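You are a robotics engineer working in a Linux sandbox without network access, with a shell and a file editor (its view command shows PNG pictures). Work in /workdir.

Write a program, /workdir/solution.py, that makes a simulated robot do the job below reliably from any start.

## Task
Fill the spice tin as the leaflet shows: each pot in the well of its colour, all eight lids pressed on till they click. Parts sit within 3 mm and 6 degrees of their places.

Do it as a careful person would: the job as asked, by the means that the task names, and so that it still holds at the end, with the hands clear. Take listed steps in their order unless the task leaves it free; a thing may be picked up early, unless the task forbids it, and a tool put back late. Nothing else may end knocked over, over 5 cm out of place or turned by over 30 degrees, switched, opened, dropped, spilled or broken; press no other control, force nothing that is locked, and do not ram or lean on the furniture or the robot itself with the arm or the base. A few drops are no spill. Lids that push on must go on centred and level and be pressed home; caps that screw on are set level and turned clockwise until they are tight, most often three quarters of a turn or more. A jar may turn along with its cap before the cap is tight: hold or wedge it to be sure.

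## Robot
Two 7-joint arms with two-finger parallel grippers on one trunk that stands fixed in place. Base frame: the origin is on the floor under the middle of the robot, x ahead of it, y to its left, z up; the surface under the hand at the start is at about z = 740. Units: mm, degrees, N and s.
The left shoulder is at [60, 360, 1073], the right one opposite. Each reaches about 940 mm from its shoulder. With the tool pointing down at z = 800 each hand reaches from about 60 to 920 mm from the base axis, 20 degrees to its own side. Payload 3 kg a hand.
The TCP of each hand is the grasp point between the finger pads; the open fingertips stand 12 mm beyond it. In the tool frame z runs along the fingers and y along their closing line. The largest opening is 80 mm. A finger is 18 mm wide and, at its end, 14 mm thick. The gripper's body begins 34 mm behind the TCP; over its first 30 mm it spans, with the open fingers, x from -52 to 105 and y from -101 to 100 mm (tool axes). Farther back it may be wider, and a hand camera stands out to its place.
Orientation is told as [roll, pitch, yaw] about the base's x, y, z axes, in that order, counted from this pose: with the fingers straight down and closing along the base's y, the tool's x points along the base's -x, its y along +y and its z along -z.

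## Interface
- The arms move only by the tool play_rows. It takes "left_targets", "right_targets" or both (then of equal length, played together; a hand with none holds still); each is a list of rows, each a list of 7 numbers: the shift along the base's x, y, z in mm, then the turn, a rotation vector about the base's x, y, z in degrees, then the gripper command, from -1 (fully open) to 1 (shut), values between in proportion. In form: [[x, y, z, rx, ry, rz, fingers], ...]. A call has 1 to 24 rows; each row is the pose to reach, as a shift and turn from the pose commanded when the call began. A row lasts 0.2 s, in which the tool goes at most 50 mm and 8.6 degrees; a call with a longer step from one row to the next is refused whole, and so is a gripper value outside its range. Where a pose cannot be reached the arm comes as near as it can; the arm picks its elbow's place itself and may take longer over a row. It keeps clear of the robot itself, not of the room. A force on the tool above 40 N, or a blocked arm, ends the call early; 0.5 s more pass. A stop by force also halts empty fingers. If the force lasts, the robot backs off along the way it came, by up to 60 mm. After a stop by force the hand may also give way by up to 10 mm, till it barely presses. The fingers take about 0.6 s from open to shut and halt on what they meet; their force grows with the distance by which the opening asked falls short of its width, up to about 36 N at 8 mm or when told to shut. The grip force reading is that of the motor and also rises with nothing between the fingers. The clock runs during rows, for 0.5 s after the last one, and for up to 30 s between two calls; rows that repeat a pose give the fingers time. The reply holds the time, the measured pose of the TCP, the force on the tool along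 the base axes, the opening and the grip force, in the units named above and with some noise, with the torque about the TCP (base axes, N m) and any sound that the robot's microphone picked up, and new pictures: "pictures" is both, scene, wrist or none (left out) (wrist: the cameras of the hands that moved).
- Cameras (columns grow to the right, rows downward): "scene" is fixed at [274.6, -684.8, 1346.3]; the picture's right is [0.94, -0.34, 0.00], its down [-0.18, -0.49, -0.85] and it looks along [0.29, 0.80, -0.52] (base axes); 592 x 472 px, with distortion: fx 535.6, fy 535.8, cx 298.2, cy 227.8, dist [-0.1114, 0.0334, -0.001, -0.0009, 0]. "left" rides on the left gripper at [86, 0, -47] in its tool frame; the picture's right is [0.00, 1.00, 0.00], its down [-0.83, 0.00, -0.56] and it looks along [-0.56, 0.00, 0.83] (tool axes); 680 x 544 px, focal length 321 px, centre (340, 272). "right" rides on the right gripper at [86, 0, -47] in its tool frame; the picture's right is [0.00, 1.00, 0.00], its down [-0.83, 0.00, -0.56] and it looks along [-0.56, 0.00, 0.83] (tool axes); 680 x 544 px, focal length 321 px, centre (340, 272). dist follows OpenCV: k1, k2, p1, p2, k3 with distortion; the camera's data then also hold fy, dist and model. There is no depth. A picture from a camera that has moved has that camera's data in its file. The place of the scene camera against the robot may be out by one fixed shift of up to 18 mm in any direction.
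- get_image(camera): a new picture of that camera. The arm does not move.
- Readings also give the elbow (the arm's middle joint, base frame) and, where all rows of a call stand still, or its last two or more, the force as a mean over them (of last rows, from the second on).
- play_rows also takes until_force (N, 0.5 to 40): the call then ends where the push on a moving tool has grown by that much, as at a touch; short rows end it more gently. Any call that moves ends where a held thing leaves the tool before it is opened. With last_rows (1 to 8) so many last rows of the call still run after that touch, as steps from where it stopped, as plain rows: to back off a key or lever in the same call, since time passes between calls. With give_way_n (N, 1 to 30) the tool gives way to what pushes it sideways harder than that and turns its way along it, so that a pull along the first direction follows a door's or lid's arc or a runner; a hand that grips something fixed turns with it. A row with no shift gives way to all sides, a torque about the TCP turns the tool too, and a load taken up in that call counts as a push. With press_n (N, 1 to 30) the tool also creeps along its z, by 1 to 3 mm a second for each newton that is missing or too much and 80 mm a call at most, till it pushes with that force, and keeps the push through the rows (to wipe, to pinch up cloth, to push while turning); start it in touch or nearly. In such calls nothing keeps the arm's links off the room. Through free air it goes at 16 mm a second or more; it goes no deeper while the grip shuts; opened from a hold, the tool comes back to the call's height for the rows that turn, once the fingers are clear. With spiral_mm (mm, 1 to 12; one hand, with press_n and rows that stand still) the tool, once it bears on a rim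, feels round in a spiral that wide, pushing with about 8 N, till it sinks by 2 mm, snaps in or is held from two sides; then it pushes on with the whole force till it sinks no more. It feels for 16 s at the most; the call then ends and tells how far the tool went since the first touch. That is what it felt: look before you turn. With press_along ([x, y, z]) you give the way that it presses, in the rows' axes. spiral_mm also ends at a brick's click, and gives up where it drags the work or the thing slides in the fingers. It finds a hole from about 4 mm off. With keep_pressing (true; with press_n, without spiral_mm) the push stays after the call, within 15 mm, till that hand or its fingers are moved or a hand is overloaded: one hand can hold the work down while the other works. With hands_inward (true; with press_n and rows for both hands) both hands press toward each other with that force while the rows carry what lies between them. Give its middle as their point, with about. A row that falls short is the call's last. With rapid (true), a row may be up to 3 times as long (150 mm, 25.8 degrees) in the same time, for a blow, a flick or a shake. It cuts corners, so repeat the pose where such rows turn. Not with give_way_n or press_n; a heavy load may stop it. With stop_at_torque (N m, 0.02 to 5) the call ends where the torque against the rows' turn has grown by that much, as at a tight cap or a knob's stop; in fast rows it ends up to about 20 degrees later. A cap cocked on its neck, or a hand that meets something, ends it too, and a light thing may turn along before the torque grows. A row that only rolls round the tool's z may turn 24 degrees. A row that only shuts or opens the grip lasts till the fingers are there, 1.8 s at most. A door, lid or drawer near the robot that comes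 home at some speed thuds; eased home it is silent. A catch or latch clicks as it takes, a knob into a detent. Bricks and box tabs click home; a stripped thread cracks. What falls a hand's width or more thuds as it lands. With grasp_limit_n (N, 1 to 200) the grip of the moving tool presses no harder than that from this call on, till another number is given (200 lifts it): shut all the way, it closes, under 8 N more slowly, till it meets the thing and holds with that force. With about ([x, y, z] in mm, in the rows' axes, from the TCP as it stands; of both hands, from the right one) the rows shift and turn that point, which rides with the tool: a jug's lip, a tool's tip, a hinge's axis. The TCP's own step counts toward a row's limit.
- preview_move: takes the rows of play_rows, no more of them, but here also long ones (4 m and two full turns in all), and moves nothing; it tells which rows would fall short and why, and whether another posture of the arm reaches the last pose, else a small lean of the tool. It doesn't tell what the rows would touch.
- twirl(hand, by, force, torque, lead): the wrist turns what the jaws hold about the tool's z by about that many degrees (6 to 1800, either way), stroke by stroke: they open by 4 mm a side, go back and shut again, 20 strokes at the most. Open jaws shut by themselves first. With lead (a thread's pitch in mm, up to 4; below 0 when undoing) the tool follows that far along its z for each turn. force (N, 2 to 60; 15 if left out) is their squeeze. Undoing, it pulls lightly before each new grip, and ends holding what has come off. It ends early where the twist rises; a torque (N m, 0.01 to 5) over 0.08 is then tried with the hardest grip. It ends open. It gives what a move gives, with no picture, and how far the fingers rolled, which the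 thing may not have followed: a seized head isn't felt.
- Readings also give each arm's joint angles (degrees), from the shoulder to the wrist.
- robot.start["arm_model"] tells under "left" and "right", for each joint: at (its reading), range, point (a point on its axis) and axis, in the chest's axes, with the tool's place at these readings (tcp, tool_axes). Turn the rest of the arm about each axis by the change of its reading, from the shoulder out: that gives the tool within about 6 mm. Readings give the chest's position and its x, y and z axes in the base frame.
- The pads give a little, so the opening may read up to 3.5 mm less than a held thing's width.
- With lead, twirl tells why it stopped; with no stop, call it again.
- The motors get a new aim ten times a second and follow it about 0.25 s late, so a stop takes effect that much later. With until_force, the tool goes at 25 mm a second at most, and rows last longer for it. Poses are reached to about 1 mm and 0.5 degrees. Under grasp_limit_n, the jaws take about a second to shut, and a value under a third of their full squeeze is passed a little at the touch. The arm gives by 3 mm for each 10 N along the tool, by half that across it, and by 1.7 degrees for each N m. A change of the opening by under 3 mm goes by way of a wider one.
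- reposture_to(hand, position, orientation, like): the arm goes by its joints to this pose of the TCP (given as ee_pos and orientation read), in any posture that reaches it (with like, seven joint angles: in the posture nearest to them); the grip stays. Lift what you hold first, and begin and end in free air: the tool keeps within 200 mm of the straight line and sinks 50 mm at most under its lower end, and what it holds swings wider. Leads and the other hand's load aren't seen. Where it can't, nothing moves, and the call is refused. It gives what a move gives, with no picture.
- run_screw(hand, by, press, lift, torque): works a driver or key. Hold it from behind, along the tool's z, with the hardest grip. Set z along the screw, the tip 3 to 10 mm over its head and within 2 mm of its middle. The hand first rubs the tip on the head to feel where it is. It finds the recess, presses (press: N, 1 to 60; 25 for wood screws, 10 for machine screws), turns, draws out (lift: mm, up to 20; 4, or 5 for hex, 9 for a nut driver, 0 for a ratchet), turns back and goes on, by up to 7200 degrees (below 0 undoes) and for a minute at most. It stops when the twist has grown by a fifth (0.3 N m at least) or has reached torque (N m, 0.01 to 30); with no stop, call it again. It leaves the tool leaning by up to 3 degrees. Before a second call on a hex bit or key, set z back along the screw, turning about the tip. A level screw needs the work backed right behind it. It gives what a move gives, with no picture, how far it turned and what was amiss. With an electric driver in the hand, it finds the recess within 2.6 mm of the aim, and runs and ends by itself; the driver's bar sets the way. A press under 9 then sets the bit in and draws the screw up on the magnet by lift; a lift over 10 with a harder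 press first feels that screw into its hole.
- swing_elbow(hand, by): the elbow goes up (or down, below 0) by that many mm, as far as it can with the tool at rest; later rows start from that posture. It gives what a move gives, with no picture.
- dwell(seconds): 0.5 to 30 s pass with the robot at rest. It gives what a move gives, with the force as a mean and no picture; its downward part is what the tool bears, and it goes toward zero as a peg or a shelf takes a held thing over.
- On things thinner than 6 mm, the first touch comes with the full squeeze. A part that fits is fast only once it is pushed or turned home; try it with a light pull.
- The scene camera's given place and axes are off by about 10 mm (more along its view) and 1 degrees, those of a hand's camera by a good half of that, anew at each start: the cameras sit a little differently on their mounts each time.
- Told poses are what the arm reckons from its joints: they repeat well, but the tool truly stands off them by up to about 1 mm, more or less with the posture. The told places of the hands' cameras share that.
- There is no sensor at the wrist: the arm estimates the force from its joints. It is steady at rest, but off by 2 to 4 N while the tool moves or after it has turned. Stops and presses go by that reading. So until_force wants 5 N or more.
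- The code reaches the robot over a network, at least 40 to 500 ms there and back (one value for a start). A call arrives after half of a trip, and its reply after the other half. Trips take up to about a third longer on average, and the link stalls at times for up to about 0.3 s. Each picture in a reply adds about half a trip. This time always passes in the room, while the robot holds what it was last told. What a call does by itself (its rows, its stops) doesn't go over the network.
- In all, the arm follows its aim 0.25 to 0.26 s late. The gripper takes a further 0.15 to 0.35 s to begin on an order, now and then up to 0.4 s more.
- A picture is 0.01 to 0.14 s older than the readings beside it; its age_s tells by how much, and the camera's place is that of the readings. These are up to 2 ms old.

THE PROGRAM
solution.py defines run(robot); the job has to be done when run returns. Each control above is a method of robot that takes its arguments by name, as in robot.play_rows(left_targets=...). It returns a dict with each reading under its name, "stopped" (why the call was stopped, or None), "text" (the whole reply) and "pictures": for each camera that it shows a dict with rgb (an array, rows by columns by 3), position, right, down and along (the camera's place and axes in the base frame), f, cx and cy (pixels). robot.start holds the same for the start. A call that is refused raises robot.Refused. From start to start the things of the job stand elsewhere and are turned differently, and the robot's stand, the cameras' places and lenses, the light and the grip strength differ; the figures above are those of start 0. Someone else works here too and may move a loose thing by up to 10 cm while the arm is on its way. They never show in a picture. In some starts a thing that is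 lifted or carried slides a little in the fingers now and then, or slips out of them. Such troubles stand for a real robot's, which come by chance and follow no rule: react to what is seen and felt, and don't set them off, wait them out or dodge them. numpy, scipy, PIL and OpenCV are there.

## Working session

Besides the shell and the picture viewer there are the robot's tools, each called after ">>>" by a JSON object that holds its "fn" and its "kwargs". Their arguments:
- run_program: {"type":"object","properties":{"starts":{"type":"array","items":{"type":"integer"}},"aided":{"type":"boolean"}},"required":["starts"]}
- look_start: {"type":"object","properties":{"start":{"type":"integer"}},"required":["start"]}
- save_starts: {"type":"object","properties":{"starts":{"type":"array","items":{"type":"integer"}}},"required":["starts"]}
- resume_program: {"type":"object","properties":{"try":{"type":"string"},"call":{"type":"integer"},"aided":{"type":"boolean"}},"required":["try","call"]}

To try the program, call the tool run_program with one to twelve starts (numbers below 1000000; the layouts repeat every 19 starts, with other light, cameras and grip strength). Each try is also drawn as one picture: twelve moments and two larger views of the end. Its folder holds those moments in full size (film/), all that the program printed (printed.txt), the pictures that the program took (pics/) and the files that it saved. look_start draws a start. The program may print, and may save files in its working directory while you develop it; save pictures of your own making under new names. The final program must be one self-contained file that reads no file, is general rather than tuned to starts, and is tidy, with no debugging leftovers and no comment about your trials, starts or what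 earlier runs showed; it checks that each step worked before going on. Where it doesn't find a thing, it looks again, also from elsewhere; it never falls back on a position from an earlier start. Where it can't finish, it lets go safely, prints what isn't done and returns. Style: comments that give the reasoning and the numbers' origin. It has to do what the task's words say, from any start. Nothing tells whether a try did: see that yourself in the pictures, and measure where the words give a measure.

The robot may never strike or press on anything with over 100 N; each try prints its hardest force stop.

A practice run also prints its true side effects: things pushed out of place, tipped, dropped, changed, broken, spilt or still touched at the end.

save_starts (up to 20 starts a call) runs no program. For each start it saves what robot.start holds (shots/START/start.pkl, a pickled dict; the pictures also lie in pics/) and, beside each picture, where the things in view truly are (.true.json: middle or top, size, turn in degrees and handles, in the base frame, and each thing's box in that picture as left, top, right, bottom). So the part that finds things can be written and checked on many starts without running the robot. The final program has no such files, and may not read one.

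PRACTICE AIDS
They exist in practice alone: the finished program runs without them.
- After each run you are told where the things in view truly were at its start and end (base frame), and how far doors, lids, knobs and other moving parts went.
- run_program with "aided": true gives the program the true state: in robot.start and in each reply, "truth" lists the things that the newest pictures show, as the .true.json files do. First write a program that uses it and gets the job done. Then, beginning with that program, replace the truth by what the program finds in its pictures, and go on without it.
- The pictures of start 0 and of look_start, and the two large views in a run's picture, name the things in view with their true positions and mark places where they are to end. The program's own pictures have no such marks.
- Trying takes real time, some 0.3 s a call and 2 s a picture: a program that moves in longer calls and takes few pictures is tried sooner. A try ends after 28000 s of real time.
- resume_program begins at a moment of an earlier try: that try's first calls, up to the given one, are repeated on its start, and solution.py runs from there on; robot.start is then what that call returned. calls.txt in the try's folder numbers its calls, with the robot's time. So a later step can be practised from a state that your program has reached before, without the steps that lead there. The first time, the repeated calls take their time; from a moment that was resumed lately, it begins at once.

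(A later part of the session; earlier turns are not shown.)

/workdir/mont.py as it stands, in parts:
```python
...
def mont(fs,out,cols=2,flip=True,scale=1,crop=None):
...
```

```bash
cd /workdir; ls; ls runs dev; cat lib0.py; cat solution.py; cat tr.py mont.py
```

```text
dev
lib0.py
mont.py
pics
runs
shots
solution.py
start0
tr.py
dev:
cal1.py
mL14.npy
mR14.npy
meas.py
p2.py
p3.py
prof.py

runs:
002_start14
003_start14
004_start14
005_start14
006_start1
006_start10
007_start19
007_start20
007_start21
007_start22
007_start23
007_start24
007_start25
007_start26
007_start27
007_start28
import numpy as np, cv2, pickle
from scipy.spatial.transform import Rotation as Rot
R0=np.diag([-1.,1,-1])
def ori2R(o): return Rot.from_euler('xyz',o,degrees=True).as_matrix()@R0
def R2ori(R): return Rot.from_matrix(R@R0).as_euler('xyz',degrees=True)
class Bot:
    def __init__(s,robot):
        s.r=robot; s.last=robot.start; s.g={'left':-1.,'right':-1.}; s.n=0
    def pose(s,h):
        return np.array(s.last[h+'_ee_pos'],float),ori2R(s.last[h+'_orientation'])
    def move(s,h,p,R=None,g=None,step=45,hold=0,**kw):
        p0,Ra=s.pose(h)
        if R is None: R=Ra
        if g is not None: s.g[h]=g
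        d=np.array(p,float)-p0; rv=Rot.from_matrix(R@Ra.T).as_rotvec(degrees=True)
        n=max(1,int(np.ceil(max(np.linalg.norm(d)/step,np.linalg.norm(rv)/8))))
        done=0
        while done<n:
            m=min(22,n-done)
            rows=[list(d*(i+1)/n)+list(rv*(i+1)/n)+[s.g[h]] for i in range(m)]
            done+=m
            if done==n: rows+= [rows[-1]]*hold
            r=s.r.play_rows(**{h+'_targets':rows},**kw); s.last={**s.last,**r}
            if r['stopped']: print('stopped',r['stopped'][:75]); break
        return r
    def snap(s,h,name):
        r=s.r.get_image(camera=h)
        pic=r['pictures'][h]
        pickle.dump({'pic':pic,'truth':r.get('truth'),'pose':s.pose(h) if h!='scene' else None},open(name+'.pkl','wb'))
        return r
    def lookat(s,h,target,dist,ori,name):
        R=ori2R(ori); along=R@np.array([-.5635,0,.8261])
        p=np.array(target)-along*dist-R@np.array([86,0,-47.])
        r=s.move(h,p,R,hold=1)
        print(name,p.round(),r[h+'_ee_pos'],r[h+'_orientation'],r[h+'_joint angles'])
        return s.snap(h,name)
    def rep(s,h,tag=''):
        r=s.last
        extra=[l for l in r['text'].split('\n') if not l.startswith(('left_','right_','chest','time_s','left joints','right joints'))]
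        print(tag,r['time_s'],r[h+'_ee_pos'],r[h+'_orientation'],'F',r[h+'_force'],'gap',r[h+'_finger_gap'],r[h+'_grasp_force'],[e[:70] for e in extra if not e.startswith('stop')])
    def rows(s,h,rows,**kw):
        r=s.r.play_rows(**{h+'_targets':[list(x)+[0,0,0,s.g[h]] for x in rows]},**kw); s.last={**s.last,**r}; return r
    def grip(s,h,w,**kw):
        s.g[h]=1-w/40; return s.rows(h,[[0,0,0]]*2,**kw)
    def fine(s,h,p,R=None):
        s.move(h,p,R,hold=1); return s.move(h,p,R,hold=1)
    def true(s,name,cam='scene'):
        r=s.r.get_image(camera=cam)
        T=[(t['centre'],t['yaw'],t['tilt']) for t in r['truth'] if name in t['name']]; print('   TRUE',name,T); return T
def RY(yaw,lean=0): return Rot.from_euler('z',yaw,degrees=True).as_matrix()@Rot.from_euler('y',-lean,degrees=True).as_matrix()@R0
import numpy as np, cv2, pickle
from scipy.spatial.transform import Rotation as Rot
R0=np.diag([-1.,1,-1])
def ori2R(o): return Rot.from_euler('xyz',o,degrees=True).as_matrix()@R0
def R2ori(R): return Rot.from_matrix(R@R0).as_euler('xyz',degrees=True)
class Bot:
    def __init__(s,robot):
        s.r=robot; s.last=robot.start; s.g={'left':-1.,'right':-1.}; s.n=0
    def pose(s,h):
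        return np.array(s.last[h+'_ee_pos'],float),ori2R(s.last[h+'_orientation'])
    def move(s,h,p,R=None,g=None,step=45,hold=0,**kw):
        p0,Ra=s.pose(h)
        if R is None: R=Ra
        if g is not None: s.g[h]=g
        d=np.array(p,float)-p0; rv=Rot.from_matrix(R@Ra.T).as_rotvec(degrees=True)
        n=max(1,int(np.ceil(max(np.linalg.norm(d)/step,np.linalg.norm(rv)/8))))
        done=0
        while done<n:
            m=min(22,n-done)
            rows=[list(d*(i+1)/n)+list(rv*(i+1)/n)+[s.g[h]] for i in range(m)]
            done+=m
            if done==n: rows+= [rows[-1]]*hold
            r=s.r.play_rows(**{h+'_targets':rows},**kw); s.last={**s.last,**r}
            if r['stopped']: print('stopped',r['stopped'][:75]); break
        return r
    def snap(s,h,name):
        r=s.r.get_image(camera=h)
        pic=r['pictures'][h]
        pickle.dump({'pic':pic,'truth':r.get('truth'),'pose':s.pose(h) if h!='scene' else None},open(name+'.pkl','wb'))
        return r
    def lookat(s,h,target,dist,ori,name):
        R=ori2R(ori); along=R@np.array([-.5635,0,.8261])
        p=np.array(target)-along*dist-R@np.array([86,0,-47.])
        r=s.move(h,p,R,hold=1)
        print(name,p.round(),r[h+'_ee_pos'],r[h+'_orientation'],r[h+'_joint angles'])
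        return s.snap(h,name)
    def rep(s,h,tag=''):
        r=s.last
        extra=[l for l in r['text'].split('\n') if not l.startswith(('left_','right_','chest','time_s','left joints','right joints'))]
        print(tag,r['time_s'],r[h+'_ee_pos'],r[h+'_orientation'],'F',r[h+'_force'],'gap',r[h+'_finger_gap'],r[h+'_grasp_force'],[e[:70] for e in extra if not e.startswith('stop')])
    def rows(s,h,rows,**kw):
        r=s.r.play_rows(**{h+'_targets':[list(x)+[0,0,0,s.g[h]] for x in rows]},**kw); s.last={**s.last,**r}; return r
    def grip(s,h,w,**kw):
        s.g[h]=1-w/40; return s.rows(h,[[0,0,0]]*2,**kw)
    def fine(s,h,p,R=None):
        s.move(h,p,R,hold=1); return s.move(h,p,R,hold=1)
    def true(s,name,cam='scene'):
        r=s.r.get_image(camera=cam)
        T=[(t['centre'],t['yaw'],t['tilt']) for t in r['truth'] if name in t['name']]; print('   TRUE',name,T); return T
def RY(yaw,lean=0): return Rot.from_euler('z',yaw,degrees=True).as_matrix()@Rot.from_euler('y',-lean,degrees=True).as_matrix()@R0
def run(robot):
    b=Bot(robot)
    def save(name,r,h):
        pickle.dump({'pic':r['pictures'][h],'truth':r.get('truth'),'pose':b.pose(h),'gap':b.last[h+'_finger_gap'],'hand':h},open(name+'.pkl','wb'))
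    def snap(name,h): save(name,robot.get_image(camera=h),h)
    for w in (10,45,80):
        rows=[[0,0,0,0,0,0,1-w/40]]*3
        r=robot.play_rows(left_targets=rows,right_targets=rows);b.last=r
        for h in('left','right'): snap(f'f{h[0]}{w}',h)
    c=[t['centre'] for t in robot.start['truth'] if t['name']=='round spice tin'][0]
    for h,s,ys in(('right',-1,np.linspace(c[1]-400,0,3)),('left',1,np.linspace(c[1]+360,max(c[1]-30,60),3))):
        if h=='right': b.move('left',[330,360,1050])
        k=0
        b.move(h,[500,s*300,1120],ori2R([0,10,0]),hold=2);snap('h'+h[0],h)
        for x,z,pitch,yy in((600,1000,20,ys),(690,1000,0,ys[::-1])):
            for y in yy:
                b.move(h,[x,y,z],ori2R([0,pitch,0]),hold=2);b.rep(h);snap(f's{h[0]}{k}',h);k+=1
        if h=='right': b.move(h,[330,-400,1050],R0)
    k=0
    for ori,d in (([0,0,0],250),([0,0,70],250),([0,0,-70],250),([0,-15,0],230),([0,8,-30],330)):
        R=ori2R(ori); p=np.array(c)-[30,0,0]-R@np.array([-.5635,0,.8261])*d-R@np.array([86,0,-47.])
        b.move(h,p,R,hold=3);b.rep(h);snap(f't{k}',h);k+=1
import json,glob,pickle
def truth(s):
    T={}
    for c in ('scene','left','right'):
        for t in json.load(open(f'shots/{s}/pics/000_{c}.true.json'))['things']:
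            T[(t['name'],tuple(t['centre']))]=t
    return [T[k] for k in sorted(T)]
if __name__=='__main__':
  for s in range(19):
    st=pickle.load(open(f'shots/{s}/start.pkl','rb'))
    print('==',s,st['left_ee_pos'],st['right_ee_pos'],st['chest position'],st['pictures']['scene']['position'])
    for t in truth(s):
        if s<2 or 'pot' not in t['name']: print('  ',t['name'],t['centre'],t['size'],t['yaw'],t['foot_top_z'],{k:v for k,v in t.items() if k not in('name','centre','size','yaw','foot_top_z','box','tilt')})
import sys,pickle,numpy as np,cv2
from PIL import Image
def load(f):
    if f.endswith('.pkl'): return pickle.load(open(f,'rb'))['pic']['rgb']
    return np.array(Image.open(f).convert('RGB'))
def mont(fs,out,cols=2,flip=True,scale=1,crop=None):
    ims=[load(f) for f in fs]
    if flip: ims=[i[::-1,::-1] for i in ims]
    if crop: ims=[i[crop[1]:crop[3],crop[0]:crop[2]] for i in ims]
    ims=[cv2.resize(np.ascontiguousarray(i),None,fx=scale,fy=scale,interpolation=cv2.INTER_CUBIC) for i in ims]
    h=max(i.shape[0] for i in ims);w=max(i.shape[1] for i in ims)
    M=np.zeros((h*-(-len(ims)//cols),w*cols,3),np.uint8)
    for k,i in enumerate(ims): M[h*(k//cols):h*(k//cols)+i.shape[0],w*(k%cols):w*(k%cols)+i.shape[1]]=i
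    Image.fromarray(M).save(out)
```

```bash
cd /workdir; cat dev/meas.py; cat dev/prof.py; ls runs/007_start19; cat start0/pics/000_left.json
```

```text
import numpy as np, cv2, pickle
from scipy.spatial.transform import Rotation as Rot
from scipy.optimize import least_squares
from PIL import Image
class V:
    def __init__(s,f,mount=None):
        d=pickle.load(open(f,'rb')); p=d['pic']; s.d=d; s.rgb=p['rgb']
        s.C0=np.array(p['position']); R=np.array([p['right'],p['down'],p['along']]).T
        s.R0=Rot.from_matrix(R).as_matrix(); s.f=p['f']; s.c=np.array([p['cx'],p['cy']])
        s.img=cv2.GaussianBlur(s.rgb.astype(np.float32),(0,0),0.6)
        s.set(np.zeros(10) if mount is None else mount)
    def set(s,m):
        s.m=m; s.R=s.R0@Rot.from_rotvec(m[3:6],degrees=True).as_matrix(); s.C=s.C0+s.R0@m[:3]
    def proj(s,P):
        q=(np.asarray(P)-s.C)@s.R; x=q[...,:2]/q[...,2:]
        x=x*(1+s.m[9]*0.01*(x**2).sum(-1,keepdims=True))
        return x*(s.f+s.m[6])+s.c-0.5+s.m[7:9]
    def ray(s,uv):
        x=(np.asarray(uv,float)-s.c+.5-s.m[7:9])/(s.f+s.m[6]); d=s.R@np.append(x,1); return d/np.linalg.norm(d)
    def onz(s,uv,z):
        d=s.ray(uv); return s.C+d*(z-s.C[2])/d[2]
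    def edges(s,P,T,w):
        uv=s.proj(P); t=s.proj(P+T*.1)-uv; t/=np.linalg.norm(t,axis=1,keepdims=True); n=np.c_[t[:,1],-t[:,0]]
        o=np.arange(-w-1,w+1.01,.25)
        g=(uv[:,None]+n[:,None]*o[None,:,None]).astype(np.float32)
        pr=cv2.remap(s.img,g[...,0],g[...,1],cv2.INTER_CUBIC)
        d=np.linalg.norm(pr[:,4:]-pr[:,:-4],axis=2); oo=o[2:-2]
        k=np.argmax(d,1); ok=(k>0)&(k<len(oo)-1)&(d.max(1)>4)&(uv[:,0]>8)&(uv[:,0]<672)&(uv[:,1]>8)&(uv[:,1]<536)
        ok&=~((uv[:,1]>378)&(abs(uv[:,0]-330)>125))
        k=np.clip(k,1,len(oo)-2); i=np.arange(len(k)); a,b,c=d[i,k-1],d[i,k],d[i,k+1]
        off=oo[k]+.25*.5*(a-c)/np.minimum(a-2*b+c,-1e-6)
        return uv+n*off[:,None],n,ok
def circ(c,r,n=90):
    a=np.linspace(0,2*np.pi,n,endpoint=False); u=np.c_[np.cos(a),np.sin(a),0*a]
    return np.asarray(c)+r*u,np.c_[-u[:,1],u[:,0],0*a]
def show(items,out,cols=2,size=900):
    # items: (view, centre3d, halfwidth mm, list of point sets)
    T=[]
    for v,c,hw,PS in items:
        uv=v.proj(np.array(c,float)); h=hw*v.f/((np.array(c)-v.C)@v.R[:,2]); k=size/2/h
        M=np.array([[-k,0,size/2+k*uv[0]],[0,-k,size/2+k*uv[1]]])
        im=cv2.warpAffine(v.rgb,M,(size,size),flags=cv2.INTER_CUBIC)
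        im=(255*(im/255.)**.7).astype(np.uint8)
        for j,P in enumerate(PS):
            for q in v.proj(P)@M[:,:2].T+M[:,2]:
                cv2.circle(im,(int(q[0]*4),int(q[1]*4)),5,[(255,0,0),(0,255,0),(0,255,255),(255,0,255),(255,255,0),(0,0,255)][j%6],-1,cv2.LINE_AA,2)
        T.append(im)
    while len(T)%cols: T.append(T[0]*0)
    Image.fromarray(np.vstack([np.hstack(T[i:i+cols]) for i in range(0,len(T),cols)])).save(out)
from meas import *
np.set_printoptions(suppress=True,linewidth=200)
d='../runs/003_start14/'
m=np.load('mL14.npy')
def fitc(vs,q,ws=(2,1.5,1),free=[0,1,2,3],sel=None):
  q=np.array(q,float)
  for w in ws:
    obs=[(v,)+v.edges(*circ(q[:3],q[3]),w) for v in vs]
    if sel is not None:
        P=circ(q[:3],q[3])[0]
        obs=[(v,e,n,ok&(sel*(((P-q[:3])*(v.C-P)).sum(1))>0)) for v,e,n,ok in obs]
    def res(y):
        z=q.copy(); z[free]=y
        return np.concatenate([((v.proj(circ(z[:3],z[3])[0])-e)*n).sum(1)[ok] for v,e,n,ok in obs])
    r=least_squares(res,q[free],loss='cauchy',f_scale=.3); q[free]=r.x
  return q.round(2),np.median(abs(r.fun)).round(2),len(r.fun)
if __name__=='__main__':
  T=[V(d+f'tinL{i}.pkl',m) for i in range(7)]
  c=np.array([685.5,180.3,0])
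  W=[c]+[c+62*np.array([np.cos(a),np.sin(a),0]) for a in np.radians(30+60*np.arange(6))]
  PS=[circ(c+[0,0,828],100)[0],circ(c+[0,0,828],97)[0],circ(c+[0,0,818],92)[0],np.vstack([circ(w+[0,0,765],30,30)[0] for w in W]),np.vstack([circ(w+[0,0,755],26,30)[0] for w in W])]
  show([(T[i],c+[0,0,800],125,PS) for i in (1,4)],'/tmp/a.png',size=1000)
from scipy.ndimage import maximum_filter
def rzmap(vs,c,rs,zs):
    M=np.zeros((len(zs),len(rs)))
    for v in vs:
        gx=cv2.Sobel(v.img,-1,1,0,ksize=1);gy=cv2.Sobel(v.img,-1,0,1,ksize=1)
        u,t=circ([0,0,0],1,60)
        for i,z in enumerate(zs):
            P=np.array([c[0],c[1],z])+rs[:,None,None]*u
            uv=v.proj(P); tt=v.proj(P+t*.1)-uv; tt/=np.linalg.norm(tt,axis=2,keepdims=True); uv=uv.astype(np.float32)
            g=cv2.remap(gx,uv[...,0],uv[...,1],1)*tt[...,1:]-cv2.remap(gy,uv[...,0],uv[...,1],1)*tt[...,:1]
            M[i]+=np.sqrt(np.linalg.norm(g,axis=2)).mean(1)
    return M/len(vs)
def peaks(name,vs,c,r0,r1,z0,z1,n=6):
    rs=np.arange(r0,r1,.25);zs=np.arange(z0,z1,.25);M=rzmap(vs,c,rs,zs)
    I=np.argwhere(M==maximum_filter(M,5)); I=sorted(I,key=lambda i:-M[tuple(i)])[:n]
    print(name,[(float(rs[j]),float(zs[i]),round(float(M[i,j]),1)) for i,j in I])
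def ortho(v,o,ex,ey,xr,yr,k,grid=10):
    xs=np.arange(xr[0],xr[1],1/k);ys=np.arange(yr[1],yr[0],-1/k)
    P=np.array(o)+xs[None,:,None]*np.array(ex)+ys[:,None,None]*np.array(ey)
    uv=v.proj(P).astype(np.float32); im=cv2.remap(v.rgb,uv[...,0],uv[...,1],cv2.INTER_CUBIC)
    im=(255*(im/255.)**.7).astype(np.uint8); ov=im.copy()
    for x in range(int(np.ceil(xr[0]/grid))*grid,int(xr[1]),grid):
        u=int((x-xr[0])*k); ov[:,u]=(255,0,0); cv2.putText(im,str(x),(u+2,10),0,.35,(255,255,0));cv2.putText(ov,str(x),(u+2,10),0,.35,(255,255,0))
    for y in range(int(np.ceil(yr[0]/grid))*grid+grid,int(yr[1]),grid):
        u=int((yr[1]-y)*k); ov[u]=(255,0,0); cv2.putText(im,str(y),(2,u-2),0,.35,(255,255,0));cv2.putText(ov,str(y),(2,u-2),0,.35,(255,255,0))
    return cv2.addWeighted(im,.6,ov,.4,0)
def stack(rows,out):
    R=[]
    for r in rows:
        h=max(i.shape[0] for i in r); R.append(np.hstack([np.pad(i,((0,h-i.shape[0]),(0,4),(0,0))) for i in r]))
    w=max(i.shape[1] for i in R); Image.fromarray(np.vstack([np.pad(i,((0,4),(0,w-i.shape[1]),(0,0))) for i in R])).save(out)
def ax(a): a=np.radians(a); return [np.cos(a),np.sin(a),0],[-np.sin(a),np.cos(a),0]
calls.txt
film
film.png
fl10.pkl
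fl45.pkl
fl80.pkl
fr10.pkl
fr45.pkl
fr80.pkl
hl.pkl
hr.pkl
pics
printed.txt
sl0.pkl
sl1.pkl
sl2.pkl
sl3.pkl
sl4.pkl
sl5.pkl
solution.py
sr0.pkl
sr1.pkl
sr2.pkl
sr3.pkl
sr4.pkl
sr5.pkl
t0.pkl
t1.pkl
t2.pkl
t3.pkl
t4.pkl
{"position": [313.9, 357.3, 1091.8], "right": [0.001, 1.0, -0.0019], "down": [0.8261, 0.0002, 0.5635], "along": [0.5635, -0.002, -0.8261], "f": 321.1, "cx": 340.0, "cy": 272.0, "age_s": 0.02}
```

View /workdir/start0/pics/000_scene.png

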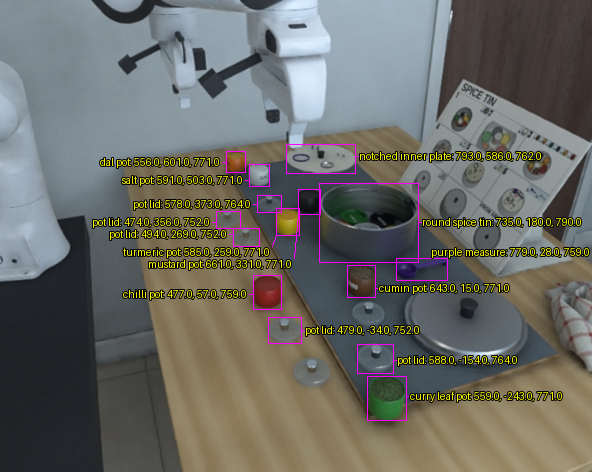

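```bash
cd /workdir; sed -i 's/b.rep(h);//g' solution.py; cp solution.py dev/collect.py; python -c "
from mont import *
d='runs/007_start19/'
mont([d+n+'.pkl' for n in 'hl sl0 sl1 sl2 sl3 sl4 sl5 hr sr0 sr1 sr3 sr5'.split()],'/tmp/a.png',4,True,0.72)"
```

```text
(no output)
```

>>> {"fn": "run_program", "kwargs": {"starts": [29,30,31,32,33,34,35,36,37], "aided": true}}

```text
start 29: the program ran to its end; ended at 53 s after 49 calls; force stops 0; side effects: none; picture: runs/008_start29/film.png
truly, at the start (base frame, mm): round spice tin middle [785.0, 230.0, 790.0], turned -90.0 degrees; salt pot middle [645.0, 516.0, 771.0], turned -135.0 degrees; chilli pot middle [548.0, -36.0, 759.0], turned -166.0 degrees; turmeric pot middle [527.0, 416.0, 759.0], turned -76.0 degrees; mustard pot middle [524.0, 257.0, 759.0], turned 56.0 degrees; curry leaf pot middle [740.0, -247.0, 759.0], turned 71.0 degrees; dal pot middle [574.0, 709.0, 759.0], turned 177.0 degrees; cumin pot middle [668.0, -98.0, 771.0], turned -159.0 degrees; small steel measure middle [915.0, 276.0, 757.0], turned 87.0 degrees; purple measure middle [829.0, 78.0, 759.0], turned 0.0 degrees; notched inner plate middle [805.0, 625.0, 762.0], turned -5.0 degrees; pot lid middle [540.0, 525.0, 752.0], turned -25.0 degrees; pot lid middle [614.0, 368.0, 764.0], turned -143.0 degrees; pot lid middle [628.0, 213.0, 764.0], turned 158.0 degrees; pot lid middle [541.0, 40.0, 752.0], turned 89.0 degrees; pot lid middle [536.0, 151.0, 752.0], turned 95.0 degrees
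truly, at the end (base frame, mm): round spice tin middle [785.0, 230.0, 790.0], turned -90.0 degrees; salt pot middle [645.0, 516.0, 771.0], turned -135.0 degrees; chilli pot middle [548.0, -36.0, 759.0], turned -166.0 degrees; turmeric pot middle [527.0, 416.0, 759.0], turned -76.0 degrees; mustard pot middle [524.0, 257.0, 759.0], turned 56.0 degrees; curry leaf pot middle [740.0, -247.0, 759.0], turned 71.0 degrees; dal pot middle [574.0, 709.0, 759.0], turned 177.0 degrees; cumin pot middle [668.0, -98.0, 771.0], turned -159.0 degrees; small steel measure middle [915.0, 276.0, 757.0], turned 87.0 degrees; purple measure middle [829.0, 78.0, 759.0], turned 0.0 degrees; notched inner plate middle [805.0, 625.0, 762.0], turned -5.0 degrees; pot lid middle [614.0, 368.0, 764.0], turned -143.0 degrees; pot lid middle [628.0, 213.0, 764.0], turned 158.0 degrees; pot lid middle [541.0, 40.0, 752.0], turned 89.0 degrees; pot lid middle [536.0, 151.0, 752.0], turned 95.0 degrees; pot lid middle [532.0, -128.0, 752.0], turned -110.0 degrees

start 30: the program ran to its end; ended at 56 s after 49 calls; force stops 0; side effects: none; picture: runs/008_start30/film.png
truly, at the start (base frame, mm): round spice tin middle [785.0, 130.0, 790.0], turned -90.0 degrees; salt pot middle [564.0, 595.0, 759.0], turned -15.0 degrees; chilli pot middle [621.0, -55.0, 771.0], turned 166.0 degrees; turmeric pot middle [656.0, 316.0, 771.0], turned 84.0 degrees; mustard pot middle [736.0, 305.0, 771.0], turned 96.0 degrees; curry leaf pot middle [662.0, -244.0, 771.0], turned -12.0 degrees; dal pot middle [540.0, 251.0, 759.0], turned -112.0 degrees; cumin pot middle [542.0, -159.0, 759.0], turned -169.0 degrees; small steel measure middle [541.0, 466.0, 752.0], turned 161.0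 degrees; purple measure middle [829.0, -22.0, 759.0], turned 0.0 degrees; notched inner plate middle [747.0, 475.0, 762.0], turned -164.0 degrees; pot lid middle [556.0, 373.0, 758.0], turned 34.0 degrees; pot lid middle [538.0, -2.0, 752.0], turned 22.0 degrees; pot lid middle [605.0, 99.0, 764.0], turned 1.0 degrees; pot lid middle [643.0, -139.0, 764.0], turned -78.0 degrees; pot lid middle [523.0, 86.0, 752.0], turned 143.0 degrees
truly, at the end (base frame, mm): round spice tin middle [785.0, 130.0, 790.0], turned -90.0 degrees; salt pot middle [564.0, 595.0, 759.0], turned -15.0 degrees; chilli pot middle [621.0, -55.0, 771.0], turned 166.0 degrees; turmeric pot middle [656.0, 316.0, 771.0], turned 84.0 degrees; mustard pot middle [736.0, 305.0, 771.0], turned 96.0 degrees; curry leaf pot middle [662.0, -244.0, 771.0], turned -12.0 degrees; dal pot middle [540.0, 251.0, 759.0], turned -112.0 degrees; cumin pot middle [542.0, -159.0, 759.0], turned -169.0 degrees; small steel measure middle [541.0, 466.0, 752.0], turned 161.0 degrees; purple measure middle [829.0, -22.0, 759.0], turned 0.0 degrees; notched inner plate middle [747.0, 475.0, 762.0], turned -164.0 degrees; pot lid middle [556.0, 373.0, 758.0], turned 34.0 degrees; pot lid middle [538.0, -2.0, 752.0], turned 22.0 degrees; pot lid middle [605.0, 99.0, 764.0], turned 1.0 degrees; pot lid middle [643.0, -139.0, 764.0], turned -78.0 degrees; pot lid middle [523.0, 86.0, 752.0], turned 143.0 degrees

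start 31: the program ran to its end; ended at 63 s after 49 calls; force stops 0; side effects: none; picture: runs/008_start31/film.png
truly, at the start (base frame, mm): round spice tin middle [688.0, 14.0, 790.0], turned 5.0 degrees; salt pot middle [571.0, 503.0, 759.0], turned -125.0 degrees; chilli pot middle [432.0, -163.0, 759.0], turned -27.0 degrees; turmeric pot middle [418.0, 29.0, 759.0], turned 88.0 degrees; mustard pot middle [443.0, 347.0, 759.0], turned -28.0 degrees; curry leaf pot middle [569.0, -202.0, 771.0], turned -10.0 degrees; dal pot middle [563.0, 398.0, 771.0], turned 19.0 degrees; cumin pot middle [508.0, -285.0, 771.0], turned 65.0 degrees; small steel measure middle [740.0, 240.0, 757.0], turned 18.0 degrees; purple measure middle [431.0, -268.0, 747.0], turned 95.0 degrees; notched inner plate middle [743.0, 408.0, 762.0], turned 160.0 degrees; pot lid middle [434.0, 462.0, 752.0], turned -22.0 degrees; pot lid middle [638.0, 194.0, 764.0], turned 5.0 degrees; pot lid middle [556.0, 268.0, 764.0], turned 160.0 degrees; pot lid middle [517.0, -85.0, 764.0], turned 166.0 degrees; pot lid middle [424.0, -64.0, 752.0], turned 149.0 degrees
truly, at the end (base frame, mm): round spice tin middle [688.0, 14.0, 790.0], turned 5.0 degrees; salt pot middle [571.0, 503.0, 759.0], turned -125.0 degrees; chilli pot middle [432.0, -163.0, 759.0], turned -27.0 degrees; turmeric pot middle [418.0, 29.0, 759.0], turned 88.0 degrees; mustard pot middle [443.0, 347.0, 759.0], turned -28.0 degrees; curry leaf pot middle [569.0, -202.0, 771.0], turned -10.0 degrees; dal pot middle [563.0, 398.0, 771.0], turned 19.0 degrees; cumin pot middle [508.0, -285.0, 771.0], turned 65.0 degrees; small steel measure middle [740.0, 240.0, 757.0], turned 18.0 degrees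; purple measure middle [431.0, -268.0, 747.0], turned 95.0 degrees; notched inner plate middle [743.0, 408.0, 762.0], turned 160.0 degrees; pot lid middle [434.0, 462.0, 752.0], turned -22.0 degrees; pot lid middle [638.0, 194.0, 764.0], turned 5.0 degrees; pot lid middle [556.0, 268.0, 764.0], turned 160.0 degrees; pot lid middle [517.0, -85.0, 764.0], turned 166.0 degrees; pot lid middle [424.0, -64.0, 752.0], turned 149.0 degrees

start 32: the program ran to its end; ended at 54 s after 49 calls; force stops 0; side effects: none; picture: runs/008_start32/film.png
truly, at the start (base frame, mm): round spice tin middle [785.0, 80.0, 790.0], turned -90.0 degrees; salt pot middle [530.0, 406.0, 759.0], turned -5.0 degrees; chilli pot middle [658.0, -231.0, 771.0], turned -154.0 degrees; turmeric pot middle [617.0, 236.0, 771.0], turned -90.0 degrees; mustard pot middle [889.0, 306.0, 771.0], turned 103.0 degrees; curry leaf pot middle [532.0, -132.0, 759.0], turned 26.0 degrees; dal pot middle [522.0, 268.0, 759.0], turned 134.0 degrees; cumin pot middle [731.0, -79.0, 771.0], turned 60.0 degrees; small steel measure middle [784.0, 275.0, 757.0], turned 25.0 degrees; purple measure middle [834.0, -79.0, 759.0], turned 170.0 degrees; notched inner plate middle [706.0, 487.0, 762.0], turned 31.0 degrees; pot lid middle [527.0, 476.0, 752.0], turned -180.0 degrees; pot lid middle [530.0, 112.0, 752.0], turned -104.0 degrees; pot lid middle [633.0, 143.0, 764.0], turned -48.0 degrees; pot lid middle [594.0, -51.0, 764.0], turned 169.0 degrees; pot lid middle [535.0, -365.0, 752.0], turned -46.0 degrees
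truly, at the end (base frame, mm): round spice tin middle [785.0, 80.0, 790.0], turned -90.0 degrees; salt pot middle [530.0, 406.0, 759.0], turned -5.0 degrees; chilli pot middle [658.0, -231.0, 771.0], turned -154.0 degrees; turmeric pot middle [617.0, 236.0, 771.0], turned -90.0 degrees; mustard pot middle [889.0, 306.0, 771.0], turned 103.0 degrees; curry leaf pot middle [532.0, -132.0, 759.0], turned 26.0 degrees; dal pot middle [522.0, 268.0, 759.0], turned 134.0 degrees; cumin pot middle [731.0, -79.0, 771.0], turned 60.0 degrees; small steel measure middle [784.0, 275.0, 757.0], turned 25.0 degrees; purple measure middle [834.0, -79.0, 759.0], turned 170.0 degrees; notched inner plate middle [706.0, 487.0, 762.0], turned 31.0 degrees; pot lid middle [530.0, 112.0, 752.0], turned -104.0 degrees; pot lid middle [633.0, 143.0, 764.0], turned -48.0 degrees; pot lid middle [594.0, -51.0, 764.0], turned 169.0 degrees; pot lid middle [535.0, -365.0, 752.0], turned -46.0 degrees; pot lid middle [555.0, -238.0, 752.0], turned 5.0 degrees

start 33: the program ran to its end; ended at 68 s after 49 calls; force stops 0; side effects: none; picture: runs/008_start33/film.png
truly, at the start (base frame, mm): round spice tin middle [685.0, 180.0, 790.0], turned -90.0 degrees; salt pot middle [539.0, 651.0, 759.0], turned 38.0 degrees; chilli pot middle [537.0, 32.0, 771.0], turned -149.0 degrees; turmeric pot middle [438.0, 493.0, 759.0], turned -137.0 degrees; mustard pot middle [612.0, 331.0, 771.0], turned -71.0 degrees; curry leaf pot middle [544.0, -295.0, 759.0], turned 25.0 degrees; dal pot middle [426.0, 378.0, 759.0], turned -96.0 degrees; cumin pot middle [422.0, 111.0, 759.0], turned -3.0 degrees; small steel measure middle [741.0, 352.0, 757.0], turned -3.0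 degrees; purple measure middle [694.0, 31.0, 759.0], turned 14.0 degrees; notched inner plate middle [714.0, 533.0, 762.0], turned -3.0 degrees; pot lid middle [424.0, 582.0, 752.0], turned -45.0 degrees; pot lid middle [459.0, 268.0, 758.0], turned -72.0 degrees; pot lid middle [508.0, 151.0, 764.0], turned 114.0 degrees; pot lid middle [505.0, 359.0, 764.0], turned -41.0 degrees; pot lid middle [419.0, 15.0, 752.0], turned -70.0 degrees
truly, at the end (base frame, mm): round spice tin middle [685.0, 180.0, 790.0], turned -90.0 degrees; salt pot middle [539.0, 651.0, 759.0], turned 38.0 degrees; chilli pot middle [537.0, 32.0, 771.0], turned -149.0 degrees; turmeric pot middle [438.0, 493.0, 759.0], turned -137.0 degrees; mustard pot middle [612.0, 331.0, 771.0], turned -71.0 degrees; curry leaf pot middle [544.0, -295.0, 759.0], turned 25.0 degrees; dal pot middle [426.0, 378.0, 759.0], turned -96.0 degrees; cumin pot middle [422.0, 111.0, 759.0], turned -3.0 degrees; small steel measure middle [741.0, 352.0, 757.0], turned -3.0 degrees; purple measure middle [694.0, 31.0, 759.0], turned 14.0 degrees; notched inner plate middle [714.0, 533.0, 762.0], turned -3.0 degrees; pot lid middle [424.0, 582.0, 752.0], turned -45.0 degrees; pot lid middle [459.0, 268.0, 758.0], turned -72.0 degrees; pot lid middle [508.0, 151.0, 764.0], turned 114.0 degrees; pot lid middle [505.0, 359.0, 764.0], turned -41.0 degrees; pot lid middle [419.0, 15.0, 752.0], turned -70.0 degrees

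start 34: the program ran to its end; ended at 64 s after 49 calls; force stops 0; side effects: none; picture: runs/008_start34/film.png
truly, at the start (base frame, mm): round spice tin middle [667.0, 102.0, 790.0], turned 1.0 degrees; salt pot middle [514.0, 107.0, 771.0], turned -178.0 degrees; chilli pot middle [436.0, 23.0, 759.0], turned -98.0 degrees; turmeric pot middle [446.0, 424.0, 759.0], turned 117.0 degrees; mustard pot middle [593.0, 343.0, 771.0], turned 29.0 degrees; curry leaf pot middle [454.0, -238.0, 759.0], turned 98.0 degrees; dal pot middle [426.0, 252.0, 759.0], turned -46.0 degrees; cumin pot middle [534.0, -82.0, 771.0], turned 113.0 degrees; small steel measure middle [732.0, 232.0, 757.0], turned 0.0 degrees; purple measure middle [729.0, -72.0, 759.0], turned 0.0 degrees; notched inner plate middle [777.0, 450.0, 762.0], turned 176.0 degrees; pot lid middle [571.0, 556.0, 752.0], turned 7.0 degrees; pot lid middle [518.0, -1.0, 764.0], turned 171.0 degrees; pot lid middle [436.0, 114.0, 752.0], turned -136.0 degrees; pot lid middle [527.0, -231.0, 764.0], turned -5.0 degrees; pot lid middle [535.0, -158.0, 764.0], turned 174.0 degrees
truly, at the end (base frame, mm): round spice tin middle [667.0, 102.0, 790.0], turned 1.0 degrees; salt pot middle [514.0, 107.0, 771.0], turned -178.0 degrees; chilli pot middle [436.0, 23.0, 759.0], turned -98.0 degrees; turmeric pot middle [446.0, 424.0, 759.0], turned 117.0 degrees; mustard pot middle [593.0, 343.0, 771.0], turned 29.0 degrees; curry leaf pot middle [454.0, -238.0, 759.0], turned 98.0 degrees; dal pot middle [426.0, 252.0, 759.0], turned -46.0 degrees; cumin pot middle [534.0, -82.0, 771.0], turned 113.0 degrees; small steel measure middle [732.0, 232.0, 757.0], turned 0.0 degrees;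 purple measure middle [729.0, -72.0, 759.0], turned 0.0 degrees; notched inner plate middle [777.0, 450.0, 762.0], turned 176.0 degrees; pot lid middle [571.0, 556.0, 752.0], turned 7.0 degrees; pot lid middle [518.0, -1.0, 764.0], turned 171.0 degrees; pot lid middle [436.0, 114.0, 752.0], turned -136.0 degrees; pot lid middle [527.0, -231.0, 764.0], turned -5.0 degrees; pot lid middle [535.0, -158.0, 764.0], turned 174.0 degrees

start 35: the program ran to its end; ended at 53 s after 49 calls; force stops 0; side effects: none; picture: runs/008_start35/film.png
truly, at the start (base frame, mm): round spice tin middle [735.0, 80.0, 790.0], turned -90.0 degrees; salt pot middle [658.0, 542.0, 759.0], turned -179.0 degrees; chilli pot middle [626.0, -185.0, 771.0], turned -87.0 degrees; turmeric pot middle [584.0, 403.0, 771.0], turned -136.0 degrees; mustard pot middle [559.0, 164.0, 771.0], turned 14.0 degrees; curry leaf pot middle [655.0, -401.0, 759.0], turned 163.0 degrees; dal pot middle [483.0, 305.0, 759.0], turned 45.0 degrees; cumin pot middle [470.0, -167.0, 759.0], turned -100.0 degrees; small steel measure middle [476.0, 230.0, 745.0], turned -180.0 degrees; purple measure middle [779.0, -72.0, 759.0], turned 0.0 degrees; notched inner plate middle [767.0, 392.0, 762.0], turned -90.0 degrees; pot lid middle [590.0, 246.0, 764.0], turned 64.0 degrees; pot lid middle [477.0, 455.0, 752.0], turned -58.0 degrees; pot lid middle [567.0, 80.0, 764.0], turned -90.0 degrees; pot lid middle [487.0, 40.0, 752.0], turned -1.0 degrees; pot lid middle [475.0, 122.0, 752.0], turned 72.0 degrees
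truly, at the end (base frame, mm): round spice tin middle [735.0, 80.0, 790.0], turned -90.0 degrees; salt pot middle [658.0, 542.0, 759.0], turned -179.0 degrees; chilli pot middle [626.0, -185.0, 771.0], turned -87.0 degrees; turmeric pot middle [584.0, 403.0, 771.0], turned -136.0 degrees; mustard pot middle [559.0, 164.0, 771.0], turned 14.0 degrees; curry leaf pot middle [655.0, -401.0, 759.0], turned 163.0 degrees; dal pot middle [483.0, 305.0, 759.0], turned 45.0 degrees; cumin pot middle [470.0, -167.0, 759.0], turned -100.0 degrees; small steel measure middle [476.0, 230.0, 745.0], turned -180.0 degrees; purple measure middle [779.0, -72.0, 759.0], turned 0.0 degrees; notched inner plate middle [767.0, 392.0, 762.0], turned -90.0 degrees; pot lid middle [590.0, 246.0, 764.0], turned 64.0 degrees; pot lid middle [477.0, 455.0, 752.0], turned -58.0 degrees; pot lid middle [567.0, 80.0, 764.0], turned -90.0 degrees; pot lid middle [487.0, 40.0, 752.0], turned -1.0 degrees; pot lid middle [475.0, 122.0, 752.0], turned 72.0 degrees

start 36: the program ran to its end; ended at 62 s after 49 calls; force stops 0; side effects: none; picture: runs/008_start36/film.png
truly, at the start (base frame, mm): round spice tin middle [651.0, 226.0, 790.0], turned 95.0 degrees; salt pot middle [536.0, 656.0, 771.0], turned 15.0 degrees; chilli pot middle [564.0, -22.0, 771.0], turned -14.0 degrees; turmeric pot middle [456.0, 314.0, 759.0], turned -176.0 degrees; mustard pot middle [425.0, 567.0, 759.0], turned 57.0 degrees; curry leaf pot middle [489.0, -109.0, 771.0], turned 53.0 degrees; dal pot middle [423.0, 483.0, 759.0], turned 114.0 degrees; cumin pot middle [593.0, 65.0, 771.0], turned -90.0 degrees; small steel measure middle [708.0, 415.0, 757.0], turned -171.0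 degrees; purple measure middle [729.0, 78.0, 759.0], turned 0.0 degrees; notched inner plate middle [759.0, 559.0, 762.0], turned -6.0 degrees; pot lid middle [602.0, 449.0, 764.0], turned 138.0 degrees; pot lid middle [418.0, 123.0, 752.0], turned 76.0 degrees; pot lid middle [422.0, 233.0, 752.0], turned 60.0 degrees; pot lid middle [418.0, 11.0, 752.0], turned 7.0 degrees; pot lid middle [517.0, 74.0, 764.0], turned -90.0 degrees
truly, at the end (base frame, mm): round spice tin middle [651.0, 226.0, 790.0], turned 95.0 degrees; salt pot middle [536.0, 656.0, 771.0], turned 15.0 degrees; chilli pot middle [564.0, -22.0, 771.0], turned -14.0 degrees; turmeric pot middle [456.0, 314.0, 759.0], turned -176.0 degrees; mustard pot middle [425.0, 567.0, 759.0], turned 57.0 degrees; curry leaf pot middle [489.0, -109.0, 771.0], turned 53.0 degrees; dal pot middle [423.0, 483.0, 759.0], turned 114.0 degrees; cumin pot middle [593.0, 65.0, 771.0], turned -90.0 degrees; small steel measure middle [708.0, 415.0, 757.0], turned -171.0 degrees; purple measure middle [729.0, 78.0, 759.0], turned 0.0 degrees; notched inner plate middle [759.0, 559.0, 762.0], turned -6.0 degrees; pot lid middle [602.0, 449.0, 764.0], turned 138.0 degrees; pot lid middle [418.0, 123.0, 752.0], turned 76.0 degrees; pot lid middle [422.0, 233.0, 752.0], turned 60.0 degrees; pot lid middle [418.0, 11.0, 752.0], turned 7.0 degrees; pot lid middle [517.0, 74.0, 764.0], turned -90.0 degrees

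start 37: the program ran to its end; ended at 56 s after 49 calls; force stops 0; side effects: none; picture: runs/008_start37/film.png
truly, at the start (base frame, mm): round spice tin middle [790.0, 78.0, 790.0], turned -90.0 degrees; salt pot middle [643.0, 467.0, 771.0], turned -126.0 degrees; chilli pot middle [590.0, -133.0, 771.0], turned -4.0 degrees; turmeric pot middle [543.0, 331.0, 759.0], turned 103.0 degrees; mustard pot middle [618.0, 216.0, 771.0], turned -174.0 degrees; curry leaf pot middle [527.0, -341.0, 759.0], turned -34.0 degrees; dal pot middle [524.0, 446.0, 759.0], turned 137.0 degrees; cumin pot middle [525.0, -232.0, 759.0], turned 167.0 degrees; small steel measure middle [838.0, 229.0, 757.0], turned 0.0 degrees; purple measure middle [823.0, -82.0, 759.0], turned -166.0 degrees; notched inner plate middle [858.0, 447.0, 762.0], turned 14.0 degrees; pot lid middle [630.0, 138.0, 764.0], turned 74.0 degrees; pot lid middle [552.0, -20.0, 752.0], turned -75.0 degrees; pot lid middle [665.0, -72.0, 764.0], turned 99.0 degrees; pot lid middle [634.0, 43.0, 764.0], turned 163.0 degrees; pot lid middle [530.0, 121.0, 752.0], turned 95.0 degrees
truly, at the end (base frame, mm): round spice tin middle [790.0, 78.0, 790.0], turned -90.0 degrees; salt pot middle [643.0, 467.0, 771.0], turned -126.0 degrees; chilli pot middle [590.0, -133.0, 771.0], turned -4.0 degrees; turmeric pot middle [543.0, 331.0, 759.0], turned 103.0 degrees; mustard pot middle [618.0, 216.0, 771.0], turned -174.0 degrees; curry leaf pot middle [527.0, -341.0, 759.0], turned -34.0 degrees; dal pot middle [524.0, 446.0, 759.0], turned 137.0 degrees; cumin pot middle [525.0, -232.0, 759.0], turned 167.0 degrees; small steel measure middle [838.0, 229.0, 757.0], turned 0.0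 degrees; purple measure middle [823.0, -82.0, 759.0], turned -166.0 degrees; notched inner plate middle [858.0, 447.0, 762.0], turned 14.0 degrees; pot lid middle [630.0, 138.0, 764.0], turned 74.0 degrees; pot lid middle [552.0, -20.0, 752.0], turned -75.0 degrees; pot lid middle [665.0, -72.0, 764.0], turned 99.0 degrees; pot lid middle [634.0, 43.0, 764.0], turned 163.0 degrees; pot lid middle [530.0, 121.0, 752.0], turned 95.0 degrees
```

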